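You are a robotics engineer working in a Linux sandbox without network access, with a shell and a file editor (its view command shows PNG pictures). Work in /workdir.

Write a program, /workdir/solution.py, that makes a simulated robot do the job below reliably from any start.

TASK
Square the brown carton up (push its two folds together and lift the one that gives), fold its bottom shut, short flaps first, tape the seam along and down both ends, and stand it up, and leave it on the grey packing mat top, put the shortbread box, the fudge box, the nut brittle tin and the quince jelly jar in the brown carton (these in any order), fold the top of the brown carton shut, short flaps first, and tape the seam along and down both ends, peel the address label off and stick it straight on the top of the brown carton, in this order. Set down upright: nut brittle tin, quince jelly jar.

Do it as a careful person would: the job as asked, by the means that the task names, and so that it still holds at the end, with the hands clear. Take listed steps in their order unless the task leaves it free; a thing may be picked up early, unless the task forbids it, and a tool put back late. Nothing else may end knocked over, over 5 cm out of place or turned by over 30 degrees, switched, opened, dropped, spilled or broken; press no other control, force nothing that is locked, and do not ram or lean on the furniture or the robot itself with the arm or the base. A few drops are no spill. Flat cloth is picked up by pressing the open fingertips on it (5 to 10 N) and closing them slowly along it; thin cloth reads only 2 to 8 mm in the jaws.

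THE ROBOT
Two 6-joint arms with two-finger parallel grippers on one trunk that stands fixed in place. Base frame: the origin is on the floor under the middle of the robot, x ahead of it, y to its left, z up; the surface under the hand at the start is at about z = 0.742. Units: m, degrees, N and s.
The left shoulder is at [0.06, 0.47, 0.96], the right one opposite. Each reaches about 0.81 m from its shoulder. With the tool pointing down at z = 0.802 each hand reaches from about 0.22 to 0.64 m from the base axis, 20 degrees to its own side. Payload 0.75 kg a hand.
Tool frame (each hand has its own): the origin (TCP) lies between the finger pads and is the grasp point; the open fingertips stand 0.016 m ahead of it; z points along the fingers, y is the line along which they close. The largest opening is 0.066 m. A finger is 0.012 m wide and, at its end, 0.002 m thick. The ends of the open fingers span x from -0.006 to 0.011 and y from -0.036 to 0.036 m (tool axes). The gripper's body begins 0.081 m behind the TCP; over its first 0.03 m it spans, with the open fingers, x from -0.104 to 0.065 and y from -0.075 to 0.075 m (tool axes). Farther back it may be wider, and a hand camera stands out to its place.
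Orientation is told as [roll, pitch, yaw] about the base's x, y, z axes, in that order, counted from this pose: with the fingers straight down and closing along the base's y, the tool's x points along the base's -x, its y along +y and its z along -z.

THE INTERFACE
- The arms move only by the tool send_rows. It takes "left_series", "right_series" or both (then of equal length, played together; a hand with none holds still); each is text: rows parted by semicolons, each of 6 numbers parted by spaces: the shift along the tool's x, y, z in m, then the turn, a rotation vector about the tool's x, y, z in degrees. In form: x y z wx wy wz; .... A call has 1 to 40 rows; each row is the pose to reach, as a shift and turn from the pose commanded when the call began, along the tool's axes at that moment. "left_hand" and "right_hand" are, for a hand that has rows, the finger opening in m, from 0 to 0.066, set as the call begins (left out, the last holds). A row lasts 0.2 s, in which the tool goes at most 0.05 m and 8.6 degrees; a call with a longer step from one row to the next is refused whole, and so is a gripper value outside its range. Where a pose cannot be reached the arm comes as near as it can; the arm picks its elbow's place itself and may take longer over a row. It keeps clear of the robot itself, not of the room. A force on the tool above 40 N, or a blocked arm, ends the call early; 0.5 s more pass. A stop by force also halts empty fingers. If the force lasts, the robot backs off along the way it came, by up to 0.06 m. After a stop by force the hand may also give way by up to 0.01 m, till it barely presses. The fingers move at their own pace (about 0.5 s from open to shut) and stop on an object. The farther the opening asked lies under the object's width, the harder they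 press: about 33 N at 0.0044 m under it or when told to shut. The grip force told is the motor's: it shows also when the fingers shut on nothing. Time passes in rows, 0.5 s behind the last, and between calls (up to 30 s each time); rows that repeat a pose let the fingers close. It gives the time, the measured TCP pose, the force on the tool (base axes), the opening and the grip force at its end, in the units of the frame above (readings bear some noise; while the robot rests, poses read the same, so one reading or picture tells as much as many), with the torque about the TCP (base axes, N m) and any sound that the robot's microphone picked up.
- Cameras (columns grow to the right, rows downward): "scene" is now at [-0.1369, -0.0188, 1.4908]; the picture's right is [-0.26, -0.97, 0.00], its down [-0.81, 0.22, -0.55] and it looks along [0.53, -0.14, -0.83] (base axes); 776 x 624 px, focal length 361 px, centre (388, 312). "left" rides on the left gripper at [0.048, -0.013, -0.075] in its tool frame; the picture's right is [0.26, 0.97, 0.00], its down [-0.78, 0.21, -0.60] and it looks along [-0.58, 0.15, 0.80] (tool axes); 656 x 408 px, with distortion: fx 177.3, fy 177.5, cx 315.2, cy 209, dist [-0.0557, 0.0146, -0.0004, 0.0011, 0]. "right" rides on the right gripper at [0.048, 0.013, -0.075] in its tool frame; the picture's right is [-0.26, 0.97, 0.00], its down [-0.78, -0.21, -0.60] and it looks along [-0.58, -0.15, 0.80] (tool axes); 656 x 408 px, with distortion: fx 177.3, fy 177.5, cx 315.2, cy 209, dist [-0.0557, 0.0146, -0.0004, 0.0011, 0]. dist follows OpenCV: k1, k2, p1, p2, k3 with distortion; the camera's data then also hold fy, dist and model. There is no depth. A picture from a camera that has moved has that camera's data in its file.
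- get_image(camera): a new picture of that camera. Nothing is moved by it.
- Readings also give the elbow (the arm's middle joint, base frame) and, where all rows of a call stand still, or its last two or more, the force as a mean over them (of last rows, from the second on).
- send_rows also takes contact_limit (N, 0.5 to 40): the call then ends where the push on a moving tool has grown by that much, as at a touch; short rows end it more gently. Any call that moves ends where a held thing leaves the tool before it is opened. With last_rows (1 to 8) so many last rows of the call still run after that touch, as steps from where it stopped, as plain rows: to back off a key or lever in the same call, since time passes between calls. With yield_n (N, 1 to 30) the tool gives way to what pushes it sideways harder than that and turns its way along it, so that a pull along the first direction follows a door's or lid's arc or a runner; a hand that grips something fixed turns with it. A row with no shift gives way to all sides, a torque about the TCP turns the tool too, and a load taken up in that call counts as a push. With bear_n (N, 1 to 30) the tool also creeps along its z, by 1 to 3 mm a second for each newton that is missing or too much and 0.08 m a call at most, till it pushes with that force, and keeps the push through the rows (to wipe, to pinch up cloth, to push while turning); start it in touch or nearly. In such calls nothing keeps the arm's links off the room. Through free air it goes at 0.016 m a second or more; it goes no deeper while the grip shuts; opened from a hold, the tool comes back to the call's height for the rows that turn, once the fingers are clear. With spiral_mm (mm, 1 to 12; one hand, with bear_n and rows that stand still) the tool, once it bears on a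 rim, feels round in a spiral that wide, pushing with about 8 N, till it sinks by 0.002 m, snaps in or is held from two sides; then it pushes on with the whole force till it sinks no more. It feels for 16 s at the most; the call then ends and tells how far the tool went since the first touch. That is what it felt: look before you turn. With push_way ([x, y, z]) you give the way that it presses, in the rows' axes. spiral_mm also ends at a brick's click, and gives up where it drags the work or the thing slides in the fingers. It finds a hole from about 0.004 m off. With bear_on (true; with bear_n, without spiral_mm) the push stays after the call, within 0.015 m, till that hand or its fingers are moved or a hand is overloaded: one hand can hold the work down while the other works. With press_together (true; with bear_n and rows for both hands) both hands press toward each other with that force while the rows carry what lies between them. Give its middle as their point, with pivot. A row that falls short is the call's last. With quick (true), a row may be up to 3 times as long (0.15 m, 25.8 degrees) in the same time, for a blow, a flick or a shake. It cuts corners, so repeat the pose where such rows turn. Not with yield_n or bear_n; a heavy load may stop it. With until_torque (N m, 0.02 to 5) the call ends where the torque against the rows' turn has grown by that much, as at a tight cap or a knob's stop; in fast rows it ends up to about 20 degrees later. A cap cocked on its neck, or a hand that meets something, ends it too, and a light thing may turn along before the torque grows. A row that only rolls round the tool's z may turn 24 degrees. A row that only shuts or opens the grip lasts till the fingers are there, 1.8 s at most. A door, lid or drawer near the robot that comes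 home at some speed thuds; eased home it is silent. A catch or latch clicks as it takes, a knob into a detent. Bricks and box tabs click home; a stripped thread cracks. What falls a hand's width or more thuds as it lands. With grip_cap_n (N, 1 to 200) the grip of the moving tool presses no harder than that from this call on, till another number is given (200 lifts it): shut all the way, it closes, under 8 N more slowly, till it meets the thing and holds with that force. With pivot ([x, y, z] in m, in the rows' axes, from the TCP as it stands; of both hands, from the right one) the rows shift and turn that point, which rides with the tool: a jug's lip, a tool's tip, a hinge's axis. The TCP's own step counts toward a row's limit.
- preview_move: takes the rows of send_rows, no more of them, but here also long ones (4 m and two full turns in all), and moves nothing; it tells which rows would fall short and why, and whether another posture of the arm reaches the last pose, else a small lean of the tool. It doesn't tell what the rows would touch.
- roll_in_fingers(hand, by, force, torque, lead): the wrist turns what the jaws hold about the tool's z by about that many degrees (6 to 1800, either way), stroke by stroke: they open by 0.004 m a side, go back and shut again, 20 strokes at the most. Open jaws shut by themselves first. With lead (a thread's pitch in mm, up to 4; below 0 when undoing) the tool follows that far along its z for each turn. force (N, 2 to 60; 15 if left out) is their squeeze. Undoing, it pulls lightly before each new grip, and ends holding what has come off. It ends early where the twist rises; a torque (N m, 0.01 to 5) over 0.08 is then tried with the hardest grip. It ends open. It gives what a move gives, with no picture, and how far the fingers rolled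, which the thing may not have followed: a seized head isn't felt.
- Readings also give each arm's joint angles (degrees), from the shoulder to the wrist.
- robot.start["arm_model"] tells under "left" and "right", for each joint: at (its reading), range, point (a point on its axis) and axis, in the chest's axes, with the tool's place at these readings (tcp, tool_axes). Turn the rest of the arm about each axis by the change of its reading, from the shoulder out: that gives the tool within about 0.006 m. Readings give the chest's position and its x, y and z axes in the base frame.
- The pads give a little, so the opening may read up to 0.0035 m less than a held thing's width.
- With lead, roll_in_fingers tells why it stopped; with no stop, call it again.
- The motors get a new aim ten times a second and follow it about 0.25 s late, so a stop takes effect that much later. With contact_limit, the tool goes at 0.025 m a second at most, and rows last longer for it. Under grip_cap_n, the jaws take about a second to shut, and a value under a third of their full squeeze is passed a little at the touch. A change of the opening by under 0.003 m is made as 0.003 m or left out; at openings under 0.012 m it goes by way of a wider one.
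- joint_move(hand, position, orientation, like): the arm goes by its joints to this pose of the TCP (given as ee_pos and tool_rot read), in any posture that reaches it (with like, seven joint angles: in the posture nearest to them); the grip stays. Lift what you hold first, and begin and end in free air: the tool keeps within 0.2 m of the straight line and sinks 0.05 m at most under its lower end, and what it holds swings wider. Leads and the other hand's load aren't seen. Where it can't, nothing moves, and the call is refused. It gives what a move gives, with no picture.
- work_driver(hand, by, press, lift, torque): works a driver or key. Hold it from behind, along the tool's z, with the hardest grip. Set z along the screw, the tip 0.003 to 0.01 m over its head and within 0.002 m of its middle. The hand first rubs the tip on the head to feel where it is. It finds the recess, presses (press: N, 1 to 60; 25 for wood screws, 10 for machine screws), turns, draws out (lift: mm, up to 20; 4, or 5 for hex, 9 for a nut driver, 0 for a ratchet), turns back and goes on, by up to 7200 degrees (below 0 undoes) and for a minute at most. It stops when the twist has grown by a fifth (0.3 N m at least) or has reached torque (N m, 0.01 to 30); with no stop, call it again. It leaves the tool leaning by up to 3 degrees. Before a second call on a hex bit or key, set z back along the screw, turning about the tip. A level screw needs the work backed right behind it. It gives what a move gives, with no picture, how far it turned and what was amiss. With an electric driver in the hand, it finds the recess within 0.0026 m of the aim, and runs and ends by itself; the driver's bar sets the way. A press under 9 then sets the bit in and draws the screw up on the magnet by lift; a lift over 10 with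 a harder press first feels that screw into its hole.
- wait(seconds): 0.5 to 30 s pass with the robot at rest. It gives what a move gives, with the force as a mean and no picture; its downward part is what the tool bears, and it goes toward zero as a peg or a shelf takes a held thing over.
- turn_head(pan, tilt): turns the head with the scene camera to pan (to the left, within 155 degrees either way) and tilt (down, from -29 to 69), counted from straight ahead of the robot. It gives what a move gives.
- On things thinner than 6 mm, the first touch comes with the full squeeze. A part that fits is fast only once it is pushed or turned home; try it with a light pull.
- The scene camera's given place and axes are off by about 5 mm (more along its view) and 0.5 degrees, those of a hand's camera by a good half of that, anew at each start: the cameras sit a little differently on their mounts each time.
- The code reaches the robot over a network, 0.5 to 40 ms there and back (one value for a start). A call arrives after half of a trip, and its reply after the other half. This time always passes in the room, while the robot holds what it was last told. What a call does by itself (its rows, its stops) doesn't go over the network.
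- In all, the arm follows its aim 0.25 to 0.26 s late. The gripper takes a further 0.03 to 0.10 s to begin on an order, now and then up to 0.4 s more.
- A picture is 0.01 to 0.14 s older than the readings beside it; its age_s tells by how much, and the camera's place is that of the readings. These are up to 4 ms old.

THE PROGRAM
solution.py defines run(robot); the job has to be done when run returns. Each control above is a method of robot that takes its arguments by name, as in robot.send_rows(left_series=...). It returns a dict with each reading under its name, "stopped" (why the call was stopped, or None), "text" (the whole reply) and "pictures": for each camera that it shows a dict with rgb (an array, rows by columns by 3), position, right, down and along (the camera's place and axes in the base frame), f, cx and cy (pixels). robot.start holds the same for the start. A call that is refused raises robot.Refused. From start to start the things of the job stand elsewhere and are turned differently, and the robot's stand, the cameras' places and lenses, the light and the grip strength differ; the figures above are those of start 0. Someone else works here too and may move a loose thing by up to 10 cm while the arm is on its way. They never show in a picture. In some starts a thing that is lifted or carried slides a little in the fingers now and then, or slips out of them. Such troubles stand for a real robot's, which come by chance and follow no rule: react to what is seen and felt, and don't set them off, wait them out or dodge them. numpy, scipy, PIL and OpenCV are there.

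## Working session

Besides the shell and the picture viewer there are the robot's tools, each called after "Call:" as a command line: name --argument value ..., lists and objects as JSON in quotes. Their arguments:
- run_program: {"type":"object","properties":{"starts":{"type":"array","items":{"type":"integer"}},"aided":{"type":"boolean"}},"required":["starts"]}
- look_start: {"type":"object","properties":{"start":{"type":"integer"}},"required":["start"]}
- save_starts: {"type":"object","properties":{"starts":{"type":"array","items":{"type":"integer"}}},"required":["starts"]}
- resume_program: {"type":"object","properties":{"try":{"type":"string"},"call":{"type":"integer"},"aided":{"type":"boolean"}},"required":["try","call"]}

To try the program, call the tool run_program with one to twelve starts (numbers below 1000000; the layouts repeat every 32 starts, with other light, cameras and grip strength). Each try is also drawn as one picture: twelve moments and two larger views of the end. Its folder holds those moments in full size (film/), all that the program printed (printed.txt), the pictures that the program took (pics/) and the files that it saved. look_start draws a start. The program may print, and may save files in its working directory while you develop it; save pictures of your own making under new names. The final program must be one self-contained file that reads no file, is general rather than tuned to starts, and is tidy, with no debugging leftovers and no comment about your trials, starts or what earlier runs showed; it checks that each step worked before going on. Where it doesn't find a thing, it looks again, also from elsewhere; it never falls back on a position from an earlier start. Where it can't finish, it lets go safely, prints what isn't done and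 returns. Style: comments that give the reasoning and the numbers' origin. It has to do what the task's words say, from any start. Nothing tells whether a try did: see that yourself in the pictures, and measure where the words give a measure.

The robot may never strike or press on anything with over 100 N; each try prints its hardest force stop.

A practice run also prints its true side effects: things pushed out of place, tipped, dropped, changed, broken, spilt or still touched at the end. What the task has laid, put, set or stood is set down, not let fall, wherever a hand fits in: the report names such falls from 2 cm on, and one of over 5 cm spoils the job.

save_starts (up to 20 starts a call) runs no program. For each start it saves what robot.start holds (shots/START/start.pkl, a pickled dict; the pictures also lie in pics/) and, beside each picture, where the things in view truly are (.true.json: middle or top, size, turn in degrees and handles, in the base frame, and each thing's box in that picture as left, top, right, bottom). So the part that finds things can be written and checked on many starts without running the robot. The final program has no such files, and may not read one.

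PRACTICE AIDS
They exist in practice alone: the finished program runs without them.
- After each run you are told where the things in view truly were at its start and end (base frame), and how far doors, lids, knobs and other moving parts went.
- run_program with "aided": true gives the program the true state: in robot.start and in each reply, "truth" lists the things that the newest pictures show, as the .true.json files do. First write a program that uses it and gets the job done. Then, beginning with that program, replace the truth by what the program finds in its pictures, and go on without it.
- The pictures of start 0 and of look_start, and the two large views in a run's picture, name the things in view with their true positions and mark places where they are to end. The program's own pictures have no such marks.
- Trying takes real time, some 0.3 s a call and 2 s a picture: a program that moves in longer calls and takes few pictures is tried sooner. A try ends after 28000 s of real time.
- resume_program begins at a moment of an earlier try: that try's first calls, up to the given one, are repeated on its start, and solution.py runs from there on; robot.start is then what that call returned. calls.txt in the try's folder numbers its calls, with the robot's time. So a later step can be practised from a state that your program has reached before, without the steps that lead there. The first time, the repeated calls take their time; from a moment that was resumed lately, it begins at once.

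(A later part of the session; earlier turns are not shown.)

```bash
cd /workdir && sed -n 1,430p dev/steps.py
```

```text
# ---------------------------------------------------------------- looking

def see_carton(b, *others):
    """Find the carton, as it is believed to stand or as one of `others`. If need be search wider, then with the head turned.

    Of a true fit about a quarter of the edges show, of a false one an eighth.
    """
    guesses, fits = [b.carton] + [other for other in others if other is not b.carton], []
    wide = {"reach": 0.17, "turns": range(-90, 91, 7), "skews": range(-60, 61, 15)}
    for pan, search in ((None, {}), (None, wide), (-20, wide)):
        view = look(b, pan=pan)
        fits.append(find_carton(view, b.mat, guesses, **search))
        note('carton', b, view, guesses, *fits[-1])
        if fits[-1][1] > 0.19:
            break
    carton, shown = max(fits, key=lambda fit: fit[1])
    if shown < 0.13:
        raise Stuck("the carton is not to be made out")
    b.carton = carton
    return carton


def see_things(b, *names):
    """Find these things on the table, if need be with the head turned."""
    missing = list(names)
    for name in names:
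        b.things.pop(name, None)
    for pan in (None, 15, -25):
        view = look(b, pan=pan)
        view.hide(vertices(*b.carton.boards()), 0)
        for name in list(missing):
            thing, score = find_thing(view, b.mat, blank(name), b.things.values())
            note('thing', b, view, thing, score)
            if score > 0.5:
                b.things[name] = thing
                missing.remove(name)
        if not missing:
            return


def whereabouts(b, name):
    if name not in b.things:
        see_things(b, name)
    if name not in b.things:
        raise Stuck("the %s is not to be seen" % name)
    return b.things[name]


def recheck(b, hand, thing):
    """The thing as the hand close to it sees it: someone may have moved it meanwhile."""
    view = look(b, hand)
    found, shown = refine_thing(Edges(view), thing, 0.009)
    note('recheck', b, view, found, shown)
    if shown < 0.12:
        raise Stuck("the %s is not where it was" % thing.name)
    return found


# ---------------------------------------------------------------- common moves

def raised(pose, by):
    return pose[0] + by * EZ, pose[1]


def backed(pose, by):
    return pose[0] - by * pose[1][:, 2], pose[1]


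def park(b, *hands):
    for hand in hands:
        if np.linalg.norm(b.goal(hand)[0] - PARK[hand][0]) > 0.05:
            b.jump(hand, *PARK[hand], like=solve_joints(hand, *PARK[hand]))


def back_off(b, hand):
    """Back the way the fingers point, then up and toward the hand's own side."""
    pose = b.pose(hand)
    b.take_over([hand])
    for by, step in ((0.01 * EZ, 0.015), (0.1 * EZ + 0.04 * unit(SHOULDER[hand] - pose[0]), 0.035)):
        p, R = backed(pose, 0.04)
        try:
            b.move(hand, (p + by + unit(SHOULDER[hand] - p) * max(0, 1.5 * overreach(hand, p + by, R)), R), step=step)
        except Stuck as trouble:
            print("While backing off: %s." % trouble)


def withdraw(b):
    """After a step that went wrong: let go, back off and park."""
    b.holding = False
    b.take_over(HANDS)
    for hand in HANDS:
        if np.linalg.norm(b.goal(hand)[0] - PARK[hand][0]) > 0.05:
            b.grip(hand, min(0.066, b.opening(hand) + 0.012))
            back_off(b, hand)
    park(b, *HANDS)


def take_positions(b, plans, expected):
    """Bring the hands to their routes' starts and see that the carton is still there. Gives the routes side by side."""
    carton = b.carton
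    for hand, plan in plans.items():
        b.begin(hand, plan)
    if not see_carton(b).is_near(carton, 0.012, 6):
        raise Stuck("the carton is not where it was")
    b.carton, b.expected = carton, expected
    return [dict(zip(plans, poses)) for poses in zip(*[plan.route for plan in plans.values()])]


def finish(b):
    """Park, and see whether the carton is as expected or still as before."""
    before, b.carton = b.carton, b.expected
    park(b, *HANDS)
    b.expected = see_carton(b, before)


def turning(start, end, gap=0.0):
    """Poses of the carton from one rest to another, just clear of the mat in between."""
    poses = [end.but(centre=p, R=R) for p, R in between((start.centre, start.R), (end.centre, end.R), 9)]
    return [pose.but(centre=pose.centre + (MAT + gap - pose.lowest()) * EZ) for pose in poses]


# ---------------------------------------------------------------- choosing the carton's place for a step

def supposing(b, carton):
    trial = copy(b)
    trial.carton = carton
    return trial


def gap_to(thing, cartons):
    points = np.vstack([thing.rim() + share * thing.size[2] * EZ for share in (0.1, 0.9)])
    return min(carton(points).min() for carton in cartons)


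def places(b, carton, x, y, yaws):
    """Places on the mat for the carton, the nearest to (x, y) and the first yaw first."""
    grid = [at for at in product(x + np.arange(-0.04, 0.07, 0.02), y + np.arange(-0.15, 0.07, 0.03), yaws)
            if at[0] > b.mat[0] - 0.065 and abs(at[1] - b.mat[1]) < 0.15]
    return [carton.moved(*at) for at in sorted(grid, key=lambda at: np.linalg.norm((at - vec(x, y, yaws[0])) * (1.3, 1, 0.003)))]


def best_place(b, options, *planners):
    """The first of these places that leaves the steps room to spare, else the roomiest. Goods in the way are moved."""
    def room_at(place, things):
        # The carton may stay as close to a thing as it is now.
        for gap, poses in ((0.015, [place]), (0.004, turning(b.carton, place)[1::2])):
            if any(gap_to(thing, poses) < min(gap, gap_to(thing, [b.carton]) - 0.002) for thing in things.values()):
                return -math.inf
        trial = supposing(b, place)
        trial.things = things
        try:
            return min(plan.room for planner in planners for plan in planner(trial).values())
        except NoWay:
            return -math.inf

    def roomiest(things):
        best = (-math.inf, None)
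        for place in options:
            best = max(best, (room_at(place, things), place), key=lambda option: option[0])
            if best[0] > 3:
                break
        note('place', b, planners, options, best)
        return best

    room, place = roomiest(b.things)
    if room < 0:
        fixtures = {name: thing for name, thing in b.things.items() if name not in GOODS}
        most, wanted = roomiest(fixtures)

        def harmless(thing):
            return room_at(wanted, {**fixtures, thing.name: thing}) > min(most, 3) - 1

        for name in GOODS if most > room + 2 else ():
            if name in b.things and not harmless(b.things[name]):
                move_aside(b, b.things[name], harmless)
                room, place = roomiest(b.things)
    if place is None:
        raise NoWay("there is no place from which to go on with the carton")
    return place


# ---------------------------------------------------------------- putting the carton up

def plan_drag(b, target):
    carton = b.carton

    def drag_the_carton(tilt, near, turned):
        spot = carton.centre + carton.R @ vec(0.01, 0.004, near)
        R = aim(heading(spot - SHOULDER["right"]) + turned - wrap(target.yaw - carton.yaw) / 2, tilt)
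        start = put(spot, R, fingertip())
        end = placed((target.centre, target.R), relative((carton.centre, carton.R), start))
        return [raised(start, 0.12), raised(start, 0.012), start, pushing(start, -9 * EZ), pushing(end, -9 * EZ), raised(end, 0.01), raised(end, 0.1)]
    return {"right": b.choose("right", drag_the_carton, product((15, 28, 40), (0, 0.04), (0, 20, -20)))}


def drag_flat(b, target):
    """Slide the flat carton under the open right hand's fingertips: they hold better on it than it does on the mat."""
    route = take_positions(b, plan_drag(b, target), target)
    b.move_both(route[1:2], {"right": 0.066})
    b.settle("right")
    b.move_both(route[2:5], step=0.008, swing=2.5); show(b, 'dragged')
    b.move_both(route[5:])
    finish(b)


def feel_mat(b, hand, point, R, tip):
    """The height at which this fingertip reads when it is on the mat beside `point`."""
    b.move(hand, put((*point[:2], MAT + 0.015), R, tip))
    b.move(hand, put((*point[:2], MAT), R, tip), step=0.005)
    if not b.press(hand, -EZ, 0.03):
        raise Stuck("the %s hand does not find the mat" % hand)
    return b.where(hand, tip)[2]


def ledge_of(carton):
    """A long flap is 4 mm longer than the short one that lies on it, which leaves a ledge."""
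    return carton.corner(0) + carton.R @ vec(0.11, 0, HINGE[0] + FLAP)


def under_fold(carton, angle, turned, lowest, floor=MAT, out=0.0):
    """The right hand's lower finger under the right fold, with the short wall there raised by `angle`.

    Card hardly slides on a steep finger, so the fold keeps its place near the tip until the wall lies against the finger.
    """
    along, near = carton.R[:, 0], carton.R[:, 2]
    swing, tilt = turned + min(angle, 60) / 3, np.interp(angle, (0, 40), (lowest, 75))
    slope = max(angle, math.degrees(math.atan2(cos(tilt), sin(tilt) * sin(swing))))
    overlap = np.interp(angle, (0, 35, 65), (0.013, 0.016, 0.025))
    point = carton.corner(1) + 0.03 * near + along * (SHORT * cos(angle) - overlap * cos(slope) + BOARD * sin(angle) + out)
    point[2] = floor + max(0.0015, SHORT * sin(angle) - overlap * sin(slope) + BOARD * max(0, -cos(angle)))
    R = edgewise(heading(-near) + swing, tilt, 1)
    return put(point, R, lower_tip(R, 0.06))


def opened(carton, skew=90.0):
    """The lying carton with its walls raised."""
    return carton.but(skew=skew, centre=carton.corner(0) + carton.R @ (LONG * EX + SHORT * flat(skew)) / 2)


def plan_lifting(b, carton):
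    def lift_the_fold(lowest, turned):
        start = under_fold(carton, 0, turned, lowest, out=0.03)
        return [raised(start, 0.12), start] + [under_fold(carton, angle, turned, lowest) for angle in range(5, 136, 10)]
    return b.choose("right", lift_the_fold, product((58, 52, 45), (62, 55, 48)), enough=7)


def plan_opening(b):
    carton, near = b.carton, b.carton.R[:, 2]

    def rising_flaps(points):
        return outside((ledge_of(carton) - points) @ -near + 0.002, points[:, 2] - MAT - SHORT - 0.01)

    def pin_the_ledge(turned, tilt):
        R = edgewise(heading(-near) + turned, tilt, -1)
        return [put(ledge_of(carton) + near * out + z * EZ, R, lower_tip(R, 0)) for out, z in ((0.02, 0.1), (0.02, -0.002), (0, -0.002))]

    # Finding the ledge pushes the carton a centimetre away and turns it by 4 degrees.
    pushed = carton.moved(*(carton.centre - 0.012 * near + 0.004 * carton.R[:, 0])[:2], carton.yaw - 4)
    return {"right": plan_lifting(b, pushed),
            "left": b.choose("left", pin_the_ledge, product((0, -10), (45, 48, 42)), [rising_flaps], enough=7)}


def pin_lower_layer(b, plan):
    """The left fingertips come to press on the lower long flap."""
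    R = take_positions(b, {"left": plan}, opened(b.carton))[0]["left"][1]
    carton, tip = b.carton, lower_tip(R, 0)
    b.grip("left", 0.0)
    mat = feel_mat(b, "left", ledge_of(carton) + 0.02 * carton.R[:, 2], R, tip)
    # The fingertip glides in between the two layers' heights, so that the upper layer stops it over the ledge.
    height = 0.0075
    for _ in range(4):
        ledge, near = ledge_of(carton), carton.R[:, 2]
        b.move("left", put((*(ledge + 0.03 * near)[:2], mat + height), R, tip), step=0.01)
        b.glide("left", -0.042 * near)
        b.move("left", pushing(put((*(ledge - 0.015 * near)[:2], mat), R, tip), -14 * EZ, tip), step=0.005)
        level = b.where("left", tip)[2] - mat
        log('mat', mat, 'ledge', level); show(b, 'pin')
        if FAKE or 0.001 < level < 0.006:
            return
        height += 0.002 if level < 0.001 else -0.002
        b.move("left", put((*(ledge - 0.012 * near)[:2], mat + 0.025), R, tip))
        b.shift("left", 0.04 * near)
        carton = see_carton(b)
    raise Stuck("the left fingertip does not come to rest on the ledge")


def open_flat(b):
    """Hold the lower layer down, lift the right fold and push it over toward the left one.

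    The creases spring back by 45 degrees, so the walls go on to their stop at 135.
    """
    pin_lower_layer(b, plan_opening(b)["left"])
    carton = see_carton(b)
    plan = plan_lifting(b, carton)
    p, R = plan.route[1]
    b.begin("right", plan)
    b.grip("right", 0.06)
    floor = feel_mat(b, "right", p + R @ lower_tip(R, 0.06), R, lower_tip(R, 0.06))

    def lift(angles, step, out=0.0):
        b.move("right", *[under_fold(carton, angle, *plan.option[::-1], floor, out) for angle in angles], step=step)

    lift([0], 0.005, 0.03)
    lift([0], 0.005); show(b, 'under %.4f' % floor)
    lift([5, 10], 0.005); show(b, 'th10')
    lift([20], 0.006); show(b, 'th20')
    lift([30, 40], 0.006); show(b, 'th40')
    b.carton = opened(carton, 40)
    rising = see_carton(b, carton).is_near(opened(carton, 40), 0.025, 10)
    if rising:
        carton = b.carton
        lift(range(50, 91, 10), 0.012); show(b, 'th90')
        lift((100, 110, 120, 130, 135), 0.012); show(b, 'th135')
        b.wait(10); show(b, 'held')  # the creases creep while they are held
    lift(range(120, 69, -10) if rising else range(30, -1, -10), 0.02); show(b, 'back')
    b.expected = opened(carton, 90 if rising else 10)
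    b.move("left", (None, None), raised(backed(b.goal("left"), 0.04), 0.01))
    b.move("right", backed(b.goal("right"), 0.05))
    b.move_both([{hand: raised(b.goal(hand), 0.12) for hand in HANDS}])
    finish(b)


def flap_grip(carton, i, swing, side, offset, bend=0.0):
    """Jaws on flap i, bent outward by `bend`; the fingers cross its edge `swing` off square."""
    hinge, way, normal = carton.flap(i, carton.flaps[i] - bend)
    edge = carton.wall(i)[1]
    return hinge + way * (FLAP - 0.02) + edge * offset, tool(edge * sin(swing) - way * cos(swing), normal, edge * side)


def plan_carry(b, target, flaps, hands=("right", "left")):
    """One hand pinches one of these flaps and brings the carton to `target`.

    It slides only on a shut end: open flaps would fold under it.
    """
    carton = b.carton
    lift = 0 if carton.upright and carton.flaps[4] > 45 else 0.008
    way = turning(carton, target, lift)

    def carry_the_carton(i, swing, side, bend):
        # A flap springs back from 20 degrees outward, which spares the wrist; the carton's weight bends it by 5.
        offset = 0.3 * (carton.centre - carton.wall(i)[0]) @ carton.wall(i)[1] * 2
        start, end = (flap_grip(pose, i, swing, side, offset, angle) for pose, angle in ((carton, bend), (target, 0 if lift else bend)))
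        astride, free = (flap_grip(pose, i, swing, side, offset)[0] for pose in (carton, target))
        return ([raised(backed((astride, start[1]), 0.06), 0.04), backed((astride, start[1]), 0.05), (astride, start[1]), start]
                + [flap_grip(pose, i, swing, side, offset, max(5, bend - 5 * k) if lift else bend) for k, pose in enumerate(way)]
                + [end, (free, end[1]), backed((free, end[1]), 0.07)])

    options = [(i, swing, side, bend) for swing, bend, side, i in product((0, 15, -15, 25, -25), (0, 20), (1, -1), flaps)
               if carton(outline(*flap_grip(carton, i, swing, side, 0, bend))).min() > 0.008]
    for hand in hands:
        try:
            return {hand: b.choose(hand, carry_the_carton, options, least=-3 if lift else 4)}
        except NoWay:
            if hand == hands[-1]:
                raise


def carry(b, target, plans):
    (hand,) = plans
    route = take_positions(b, plans, target)
    b.move_both(route[1:3], {hand: 0.05}); show(b, 'astride')
    b.move_both(route[3:4] * 3, {hand: 0.0}, step=0.01); show(b, 'grip')
    if b.opening(hand) < 0.001 and not FAKE:
        raise Stuck("the %s hand missed the flap" % hand)
    b.move_both(route[4:-3], step=0.02, swing=4); show(b, 'over')
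    b.move_both(route[-3:-2], step=0.005); show(b, 'down')
    b.move_both(route[-2:-1] * 3, {hand: 0.04}, step=0.01)
    b.move_both(route[-1:])
    finish(b)


def slide(b, target, flaps=range(4)):
    """Bring the standing carton to a place by a pinched flap, in stages where the wrist cannot do it in one."""
    for done in range(5):
        if target is b.carton or done and b.carton.is_near(target, 0.012, 5):
            return
        for stage in turning(b.carton, b.carton.moved(*target.centre[:2], target.yaw))[::-3]:
            try:
                plans = plan_carry(b, stage, flaps)
                break
            except NoWay:
                continue
        else:
            return
        carry(b, stage, plans)


# ---------------------------------------------------------------- folding an end shut

def on_flap(carton, i, angle, R, out=0.0):
    """The fingertips on flap i at this angle, pushing unless they stay `out`; they slide toward the hinge so as not to go deep."""
    hinge, way, normal = carton.flap(i, angle)
    lever, bend = np.interp(angle, (0, 90, 135), (0.058, 0.055, 0.045)), angle - carton.flaps[i]
    # What a hinge resists with (N m), as felt: stiff at first, most of all a long one that was never bent, then yielding.
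    bends, torques = ((0, 25, 100), (0, 0.13, 0.27)) if i % 2 else ((0, 16 if abs(carton.flaps[i]) < 20 else 60), (0, 0.42))
    torque = 0 if out else np.interp(bend, bends, torques)
    return pushing(put(hinge + way * lever + normal * (0.005 + out), R, fingertip()), -normal * torque / lever)


def plan_short_folds(b):
    """Both at once, so that the carton stays put, and as far in as the goods allow: they spring back by 45 per cent.

    With both ends open the carton shears unless the fingertips hold on the flaps, for which they must lie within 12 degrees of level.
    """
    carton, plans = b.carton, {}
    tilts = (72, 55, 55, 42) if b.packed else (82, 82, 82, 52)
    for hand in HANDS:
        i = carton.side_of((1, 3), hand)
        first = carton.flaps[i]

        def fold_a_short_flap(last, turned, roll):
            def at(angle, out=0.0):
                R = aim(heading(-carton.wall(i)[2]) + turned, np.interp(angle, (-55, 0, 42, 80, 120), (*tilts, last)), roll)
                return on_flap(carton, i, angle, R, out)
            away = backed(at(first, 0.012), 0.04)
            return ([raised(away, 0.06), away, at(first, 0.012)] + [at(angle) for angle in np.linspace(first, 134, 11)]
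                    + [at(75, 0.005), raised(backed(at(75), 0.05), 0.03)])
        others = [other_hand(*[pose[:2] for pose in plans["left"].route[-4:]])] if plans else []
        plans[hand] = b.choose(hand, fold_a_short_flap, product((30, 40), (0, 12, -12) if b.packed else (0,), (180, 0)), [carton.folded(135, 1, 3), *others], enough=8)
    return plans


def fold_short_flaps(b):
    route = take_positions(b, plan_short_folds(b), b.carton.folded(75, 1, 3))
    b.move_both(route[1:3], {hand: 0.04 for hand in HANDS}); show(b, 'beside')
    b.move_both(route[3:9], step=0.008); show(b, 'half')
    b.move_both(route[9:-2], step=0.008); show(b, 'over')
    b.wait(3)
```

```bash
cd /workdir && sed -n 430,845p dev/steps.py
```

```text
    b.wait(3)
    b.move_both(route[-2:], step=0.02)
    finish(b)


def plan_crease(b, i):
    """The right hand's jaws come down astride a short wall; the inner finger takes the half-folded flap along."""
    carton = b.carton
    hinge, along, out = carton.flap(i)[0], *carton.wall(i)[1:]

    def crease_a_flap(lean, side):
        R = tool(along * side * sin(lean) - EZ * cos(lean), out, along * side)
        point = hinge - 0.008 * out + along * side * (0.015 + 0.001 * lean)
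        return [put(point + height * EZ, R, fingertip()) for height in (0.1, 0.05, -0.03)]
    return {"right": b.choose("right", crease_a_flap, product((10, 20, 28), (1, -1)), [carton.folded(150, 1, 3)], enough=8)}


def crease(b, i):
    """Short flaps that stand above level jam the long ones. Squeezed flat against its wall, a flap springs back only to 104 degrees."""
    route = take_positions(b, plan_crease(b, i), b.carton.folded(104, i))
    b.move_both(route[1:2], {"right": 0.06})
    b.settle("right")
    b.move_both(route[2:], step=0.008); show(b, 'in')
    for width in (0.036, 0.018, 0.0):
        b.grip("right", width)
    b.wait(2); show(b, 'creased')
    both_boards = 0.005 < b.opening("right") < 0.013 or FAKE
    b.grip("right", 0.02)
    b.grip("right", 0.05)
    b.move_both(route[:1], step=0.02)
    finish(b)
    if not both_boards:
        raise Stuck("the jaws missed the short flap")


def plan_long_fold(b, hand, also=()):
    carton = b.carton
    i = carton.side_of((0, 2), hand)
    first = carton.flaps[i]

    def fold_a_long_flap(turned, tilt, roll):
        def at(angle, out=0.0):
            R = aim(heading(-carton.wall(i)[2]) + turned, np.interp(angle, (-55, 0), (tilt + 17, tilt)), roll)
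            return on_flap(carton, i, angle, R, out)
        away = backed(at(first, 0.012), 0.04)
        return ([raised(away, 0.06), away, at(first, 0.012)] + [at(angle) for angle in np.linspace(first, 90, 9)]
                + [at(60, 0.005), raised(backed(at(60), 0.05), 0.03)])
    return b.choose(hand, fold_a_long_flap, product((0, 20, -20, 40, -40), (55, 45), (180, 0)), [carton.folded(90, 0, 1, 2, 3), *also], enough=15)


def plan_hold(b, also=()):
    """The left hand presses both long flaps down near the robot's end, a finger either side of the seam.

    Later it makes way for the tape gun and presses on the lid's left edge instead.
    """
    top, seam = b.carton.lid()

    def hold_both_flaps(turned, tilt, roll):
        astride, beside = aim(heading(seam) + 180 - turned, tilt, roll), aim(heading(seam) + 120, 55, roll)
        stops = ((astride, 0.06, 0, 0.09, 0), (astride, 0.06, 0, 0.05, 0), (astride, 0.06, 0, 0.02, 6), (astride, 0.06, 0, 0, 17),
                 (astride, 0.06, 0, 0.03, 0), (astride, 0.06, 0.09, 0.06, 0),
                 (beside, 0, 0.09, 0.05, 0), (beside, 0, 0.055, 0.02, 0), (beside, 0, 0.055, 0, 0), (beside, 0, 0.055, 0, 14))
        return [pushing(put(top + s * seam + left * np.cross(seam, EZ) + z * EZ, R, fingertip()), -force * EZ) for R, s, left, z, force in stops]
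    return b.choose("left", hold_both_flaps, product((35, 45, 55), (50, 42, 35), (180, 0)), [b.carton.folded(90, 0, 1, 2, 3), *also], enough=8)


def hold_shut(b, plan):
    """Gives the rest of the hand's route."""
    b.begin("left", plan)
    b.move("left", plan.route[1], jaws=0.066)
    b.settle("left")
    b.move("left", *plan.route[2:4], step=0.008); show(b, 'holding')
    return plan.route[4:]


def plan_long_folds(b):
    left = plan_long_fold(b, "left")
    return {"left": left, "right": plan_long_fold(b, "right", [other_hand(left.route[11][:2])])}


def fold_long_flaps(b):
    """Both at once and face to face, so that the empty carton stays put. They spring back to about 50 degrees.

    A flap that fell behind would only push the carton away, so the left arm, which is soft this way, is made to keep pace.
    """
    route = take_positions(b, plan_long_folds(b), b.carton.folded(50, 0, 2))
    b.move_both(route[1:3], {hand: 0.0 for hand in HANDS})
    b.settle(*HANDS)
    for poses in route[3:9]:
        b.move_both([poses], step=0.008)
        b.settle("left", within=0.008)
    show(b, 'half')
    b.move_both(route[9:-2], step=0.008); show(b, 'shut')
    b.wait(5)
    b.move_both(route[-2:], step=0.02)
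    finish(b)


def plan_closing(b):
    """The goods leave no room to crease the top's short flaps, so the open right hand is wedged in
    between them, holding both down with its fingers' flanks until the left long flap has caught them.
    """
    carton, plans = b.carton, plan_long_folds(b)
    inward = -carton.wall(carton.side_of((0, 2), "right"))[2]

    def hold_both_short_flaps(tilt, roll):
        low = put(carton.centre - 0.03 * inward + (HINGE[1] - 0.024) * EZ, aim(heading(inward), tilt, roll), fingertip())
        return [raised(low, 0.14), raised(low, 0.06), low]

    plans["hold"] = plan_hold(b, [other_hand(plans["right"].route[-3][:2])])
    if carton.flaps[[0, 2]].max() < 25:
        left_hand = other_hand(*[pose[:2] for pose in plans["left"].route[6:10]])
        plans["wedge"] = b.choose("right", hold_both_short_flaps, product((18, 14, 22), (0, 180)), [carton, left_hand])
    return plans


def close_top(b):
    """One long flap after the other. Ends with the left hand holding them shut, and gives the rest of its route."""
    plans = plan_closing(b)
    left, right, wedge = plans["left"].route, plans["right"].route, plans.get("wedge")
    take_positions(b, {"left": plans["left"], "right": wedge or plans["right"]}, b.carton.folded(45, 0, 2).folded(85, 1, 3))
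    b.move("left", *left[1:3], jaws=0.0)
    if wedge:
        b.move("right", wedge.route[1], jaws=0.066)
        b.settle("right")
        b.move("right", wedge.route[2], step=0.006); show(b, 'wedge')
    b.move("left", *left[3:10], step=0.008); show(b, 'left')
    if b.lag("left") @ np.cross(b.carton.lid()[1], EZ) > 0.025:
        b.move("left", *left[9:1:-1], step=0.015)
        raise Stuck("a long flap jams")
    if wedge:
        b.move("right", wedge.route[0], jaws=0.04)
    b.move("left", *left[10:12], step=0.008); show(b, 'left')
    b.begin("right", plans["right"])
    b.move("right", *right[1:3], jaws=0.0)
    b.move("right", *right[3:12], step=0.008); show(b, 'right')
    b.wait(3)
    b.move("left", *left[-2:], step=0.02)
    b.carton = b.carton.folded(90, 0, 1, 2, 3)
    rest = hold_shut(b, plans["hold"])
    b.move("right", *right[-2:], step=0.02)
    park(b, "right")
    return rest


# ---------------------------------------------------------------- taping

GUN_HOLD = (GUN_GRIP, aim(0, -17, 180))  # the tool in the gun's frame


def handle_grip(gun, roll):
    return placed(gun.frame(), (GUN_GRIP, aim(0, 0, roll)))


def grip_handle(b, roll):
    above = raised(handle_grip(whereabouts(b, "tape gun"), roll), 0.11)
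    b.jump("right", *above, like=solve_joints("right", *above))
    b.move("right", raised(above, -0.03), jaws=0.066)
    gun = b.things["tape gun"] = recheck(b, "right", b.things["tape gun"])
    b.move("right", raised(handle_grip(gun, roll), 0.04), jaws=0.045)
    b.settle("right")
    b.move("right", handle_grip(gun, roll), step=0.015)
    b.settle("right")
    b.grip("right", 0.0); show(b, 'grip')
    if not 0.017 < b.opening("right") < 0.028 and not FAKE:
        raise Stuck("the right hand missed the tape gun's handle")
    return gun


def let_go_of_gun(b, gun):
    b.holding = False
    b.grip("right", 0.045)
    b.shift("right", 0.1 * EZ)
    b.things["tape gun"] = gun


def shift_gun(b, to):
    """Slide and turn the gun on the table."""
    gun = grip_handle(b, 0)
    b.move("right", *[handle_grip(gun.at(*at), 0) for at in np.linspace((*gun.foot[:2], gun.yaw), (*to.foot[:2], gun.yaw + wrap(to.yaw - gun.yaw)), 5)], step=0.01)
    let_go_of_gun(b, to)


def ready_gun(b):
    """The roll has to lie on the camera's side of the hand; the wrist reaches that only with the gun near and turned to the left."""
    gun = whereabouts(b, "tape gun")
    handy = heading(handle_grip(gun, 0)[0] - SHOULDER["right"]) + 24
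    if wrap(handy - gun.yaw) > 3 or gun.foot[0] > 0.55:
        shift_gun(b, gun.at(min(gun.foot[0], 0.54), gun.foot[1], max(handy, wrap(gun.yaw))))
        park(b, "right")


def gun_swing(gun):
    """The hand's way up from the table: the heavy roll stays behind and comes to hang under the fingers."""
    p, R = handle_grip(gun, 180)
    return [(p + 0.2 * sin(a) * EZ + 0.1 * (1 - cos(a)) * flat(gun.yaw), R) for a in range(0, 91, 15)]


# With the fingers pointing up, the gun swings back until its roll rests on a finger, which is a hold that repeats.
GUN_POSTURES = np.array([(-25, 10, 70, 0, 90, 80), (-25, 10, 85, 0, 40, 0), (-25, 10, 90, 0, -15, 0), (-25, 10, 90, 0, -85, 0), (-10, 10, 90, 0, -35, 0)], float)


def take_gun(b):
    gun = grip_handle(b, 180)
    del b.things["tape gun"]
    b.holding = True
    b.move("right", *gun_swing(gun), step=0.02)
    b.shift("right", 0.08 * EZ)
    for q in GUN_POSTURES:
        b.by_joints("right", q)
    return gun


def lay_gun(b, gun):
    for q in GUN_POSTURES[2::-1]:
        b.by_joints("right", q)
    route = gun_swing(gun)[-2::-1]
    b.jump("right", *raised(route[0], 0.06), like=solve_joints("right", *route[-1]))
    b.move("right", *route, step=0.015); show(b, 'gun down')
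    let_go_of_gun(b, gun)
    park(b, "right")


def tape_stations(last_rake):
    """The roller's way up the far wall, along the seam toward the robot and down the near wall, in six parts.

    Each station is (along the seam, above the lid, rake, push along the seam, push upward). The tape
    takes from about 6 N on. The rakes keep the roll, the blade and the hand off the carton.
    """
    edge, r = LONG / 2 + BOARD, ROLLER_RADIUS
    wall = edge + r
    return ([(-wall - 0.04, 0.05, 105, 0, 0), (-wall - 0.012, -0.05, 118, 0, 0)],
            [(-wall, -0.05, 118, 4, 1)] + [(-wall, z, 118, 8, 2) for z in (-0.05, -0.035, -0.02, -0.005)]
            + [(-wall - 0.004, 0.004, 116, 0, 0), (-edge - 0.006, r + 0.006, 105, 0, 0), (-edge + 0.008, r + 0.006, 62, 0, 0)],
            [(-edge + 0.008, r, 62, 0.5, -6)] + [(s, r, 62, 1, -10) for s in np.linspace(-edge + 0.008, -0.03, 4)],
            [(s, r, np.interp(s, (-0.03, 0.1), (62, 40)), 1, -10) for s in (0, 0.03, 0.06, 0.085, edge - 0.006)],
            [(edge, r + 0.004, last_rake, 0, 0), (wall + 0.008, r + 0.004, last_rake, 0, 0), (wall + 0.006, -0.006, last_rake, 0, 0),
             (wall, -0.006, last_rake, -4, 0), (wall, -0.008, last_rake, -8, 0)] + [(wall, z, last_rake, -8, -2) for z in (-0.02, -0.035, -0.05)],
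            [(wall + 0.01, -0.05, last_rake + 6, 0, 0), (edge + 0.05, 0, 45, 0, 0), (edge + 0.06, 0.07, 45, 0, 0)])


def gun_at(carton, hold, s, z, rake, along, up):
    """The hand's pose for a station; `rake` is how far the handle is raised from the way of travel."""
    top, seam = carton.lid()
    force = along * seam + up * EZ
    x, y = -seam * cos(rake) - EZ * sin(rake), EZ * cos(rake) - seam * sin(rake)
    p, R = put(top + s * seam + z * EZ, np.column_stack([x, y, np.cross(x, y)]), ROLLER)
    across = R @ unit(np.cross(ROLLER - GUN_GRIP, EZ))
    give = np.interp(force @ across, (-7, -4, 4, 7), (-0.014, -0.004, 0.004, 0.014))  # the handle rocks between the narrow fingers
    return pushing(placed((p + give * across, R), hold), force, relative(hold, (ROLLER, np.eye(3)))[0])


def see_hold(b, hold):
    """The gun's hold as it would be with nothing pushing on it."""
    view = look(b, "right")
    view.pose = relative(b.pose("right"), view.pose)
    (p, R), match = find_hold(view, hold)
    note('hold', b, view, (p, R), match)
    if match < 0.5:
        raise Stuck("the tape gun is not in the hand as it should be")
    return p, R @ rz(heading(R[0]))


def plan_taping(b):
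    def tape_the_seam(last_rake):
        return [gun_at(b.carton, GUN_HOLD, *station) for part in tape_stations(last_rake) for station in part]
    return {"right": b.choose("right", tape_the_seam, product((36, 29, 22)), [b.carton], enough=4)}


def tape_seam(b, helping):
    """One strip over the shut end. The left hand holds it, and goes on along `helping` once half the strip is stuck."""
    carton, plan = b.carton, plan_taping(b)["right"]
    (top, seam), parts = carton.lid(), tape_stations(*plan.option)
    gun, hold, last = take_gun(b), GUN_HOLD, None

    def roll(stations, in_the_air=False):
        # The gun shifts in the fingers with every push, so the hand's camera keeps track of it.
        nonlocal hold, last
        for last in stations:
            b.move("right", gun_at(carton, hold, *last), step=0.006 if any(last[3:]) else 0.012, swing=4)
            if in_the_air:
                b.settle("right", within=0.002)  # the arm sags by a centimetre and more under the gun
            hold = see_hold(b, hold); note('station', b, carton, hold, last)
            if np.linalg.norm(b.lag("right")) > 0.04:
                raise Stuck("the tape gun has caught on the carton")

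    def tear_off():
        b.shift("right", 0.12 * np.cross(EZ, seam))

    try:
        hold = see_hold(b, hold)
        b.jump("right", *gun_at(carton, hold, *parts[0][0])[:2], like=plan.posture)
        roll(parts[0], in_the_air=True)
        roll(parts[1] + parts[2])
        b.move("left", helping[0], step=0.01)
        b.move("left", helping[1])
        roll(parts[3])
        # The light carton would slide from the push on its near wall.
        b.move("left", *helping[2:4], jaws=0.0)
        b.move("left", *helping[4:], step=0.005); show(b, 'pressed')
        roll(parts[4])
        b.move("right", *[gun_at(carton, hold, *station) for station in parts[5]])
        tear_off(); show(b, 'torn')
        b.move("left", helping[3], helping[2])
    except Stuck as trouble:
        log('TAPE', trouble)
        if b.opening("right") > 0.015:
            if last:
                b.move("right", gun_at(carton, GUN_HOLD, 1.25 * last[0], 0.09, np.clip(last[2], 45, 105), 0, 0), step=0.02)
                tear_off()
            lay_gun(b, gun)
        raise
    lay_gun(b, gun)
    b.carton, b.expected = carton.folded(45, 0, 2), carton
    finish(b)


# ---------------------------------------------------------------- turning the carton over

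def plan_steering(b, target):
    """The squared carton slides to `target` caged at two opposite corners between the open fingers."""
    carton, plans = b.carton, {}
    way = [(pose.centre, pose.R) for pose in (carton, target)]
    first = max(range(4), key=lambda i: unit(carton.corner(i) - carton.centre) @ flat(105))
    for hand, i in (("left", first), ("right", first + 2)):
        inward, diagonal = carton.yaw + 45 + 90 * i, unit(carton.centre - carton.corner(i))

        def steer_the_carton(tilt, turned):
            R = aim(inward + turned, tilt)
            beside, on = (relative(way[0], put(carton.corner(i) + depth * flat(inward) + 0.01 * EZ, R, fingertip())) for depth in (-0.015, 0.02))
            return ([raised(placed(way[0], beside), 0.14), placed(way[0], beside), placed(way[0], on)]
                    + [pushing(placed(frame, on), 4 * frame[1] @ carton.R.T @ diagonal) for frame in way]
                    + [placed(way[1], beside), raised(placed(way[1], beside), 0.14)])
        plans[hand] = b.choose(hand, steer_the_carton, product((50, 60, 40, 70), (0, 10, -10)), [carton, target])
    return plans


def steer(b, target):
    if b.carton.is_near(target, 0.008, 3):
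        return
    route = take_positions(b, plan_steering(b, target), target)
    b.move_both(route[1:2], {hand: 0.05 for hand in HANDS})
    b.move_both(route[2:-2], step=0.007, swing=2); show(b, 'steered')
    b.move_both(route[-2:-1], step=0.01)
    b.move_both(route[-1:])
    finish(b)


def tumbled(carton):
    """The carton a quarter turn on, its shut end away from the robot."""
    across = carton.wall(carton.side_of((0, 2), "left"))[2]
    return carton.but(R=turn(90 * across) @ carton.R).grounded()


def plan_tumble(b):
    """Both hands' fingertips clamp the long walls and roll the carton over."""
    carton, end, plans = b.carton, tumbled(b.carton), {}
    across = carton.wall(carton.side_of((0, 2), "left"))[2]
    near = np.cross(EZ, across)
    way = [(pose.centre, pose.R) for pose in (carton, *turning(carton, end, 0.012), end)]
    for hand, out in (("left", across), ("right", -across)):
        # Fingertips hold on a wall only while they lie about level, so they lean 12 degrees at most.
        def roll_the_carton(lean, phase, roll):
            side = EZ * cos(phase) + near * sin(phase)
            R = tool(-out * cos(lean) - side * sin(lean), np.cross(out, side), out) @ rz(roll)
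            middle = carton.centre + 0.005 * EZ + 0.02 * near + out * (SHORT / 2 + BOARD)
            beside, on = (relative(way[0], put(middle + out * gap, R, fingertip())) for gap in (0.02, 0.001))
            return ([raised(placed(way[0], beside), 0.13), placed(way[0], beside), placed(way[0], on)]
                    + [pushing(placed(frame, on), -8 * frame[1] @ carton.R.T @ out) for frame in way]
                    + [placed(way[-1], beside), raised(placed(way[-1], beside), 0.13)])
        plans[hand] = b.choose(hand, roll_the_carton, product((12, 4), (45, 65, 25, 90), (0, 180)))
    return plans


def tumble(b):
    route = take_positions(b, plan_tumble(b), tumbled(b.carton))
    b.move_both(route[1:2], {hand: 0.04 for hand in HANDS})
    b.settle(*HANDS)
    b.move_both(route[2:4], step=0.006); show(b, 'clamped')
    b.move_both(route[4:-3], step=0.012, swing=4); show(b, 'over')
    b.move_both(route[-3:-2], step=0.004); show(b, 'down')
    b.move_both(route[-2:-1], step=0.008)
    b.move_both(route[-1:])
    finish(b)


def plan_spreading(b, flaps):
    """Two facing flaps are bent outward at once, so that the light carton does not tip. From 98 degrees they return to 54."""
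    carton, plans = b.carton, {}
    for hand in HANDS:
        i = carton.side_of(flaps, hand)
        first = carton.flaps[i]

        def spread_a_flap(tilt, turned, roll):
            R = aim(heading(carton.flap(i)[0] - SHOULDER[hand]) + turned, tilt, roll)

            def at(angle, gap=0.0):
                hinge, way, normal = carton.flap(i, angle)
                lever = np.interp(-angle, (0, 45, 90), (0.064, 0.05, 0.044))
                torque = 0 if gap else (0.007, 0.005)[i % 2] * (first - angle)  # N m a degree, as felt
                return pushing(put(hinge + way * lever - normal * (0.005 + gap), R, fingertip()), normal * torque / lever)
            return ([raised(at(first, 0.02), 0.06), at(first, 0.02)] + [at(angle) for angle in np.linspace(first, -98, 7)]
                    + [at(angle, 0.005) for angle in (-70, -45)] + [raised(at(-45, 0.005), 0.1)])
        others = [other_hand(*[pose[:2] for pose in plans["left"].route[1:3]])] if plans else []
        plans[hand] = b.choose(hand, spread_a_flap, product((15, 25, 35), (0, 40, -40), (0, 180, 90, -90)), [carton.folded(-98, *flaps), *others])
    return plans


def spread(b, flaps):
    route = take_positions(b, plan_spreading(b, flaps), b.carton.folded(-54, *flaps))
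    b.move_both(route[1:2], {hand: 0.0 for hand in HANDS})
    b.settle(*HANDS)
    b.move_both(route[2:-3], step=0.008); show(b, 'out')
    b.wait(1)
    b.move_both(route[-3:], step=0.015)
    finish(b)
```

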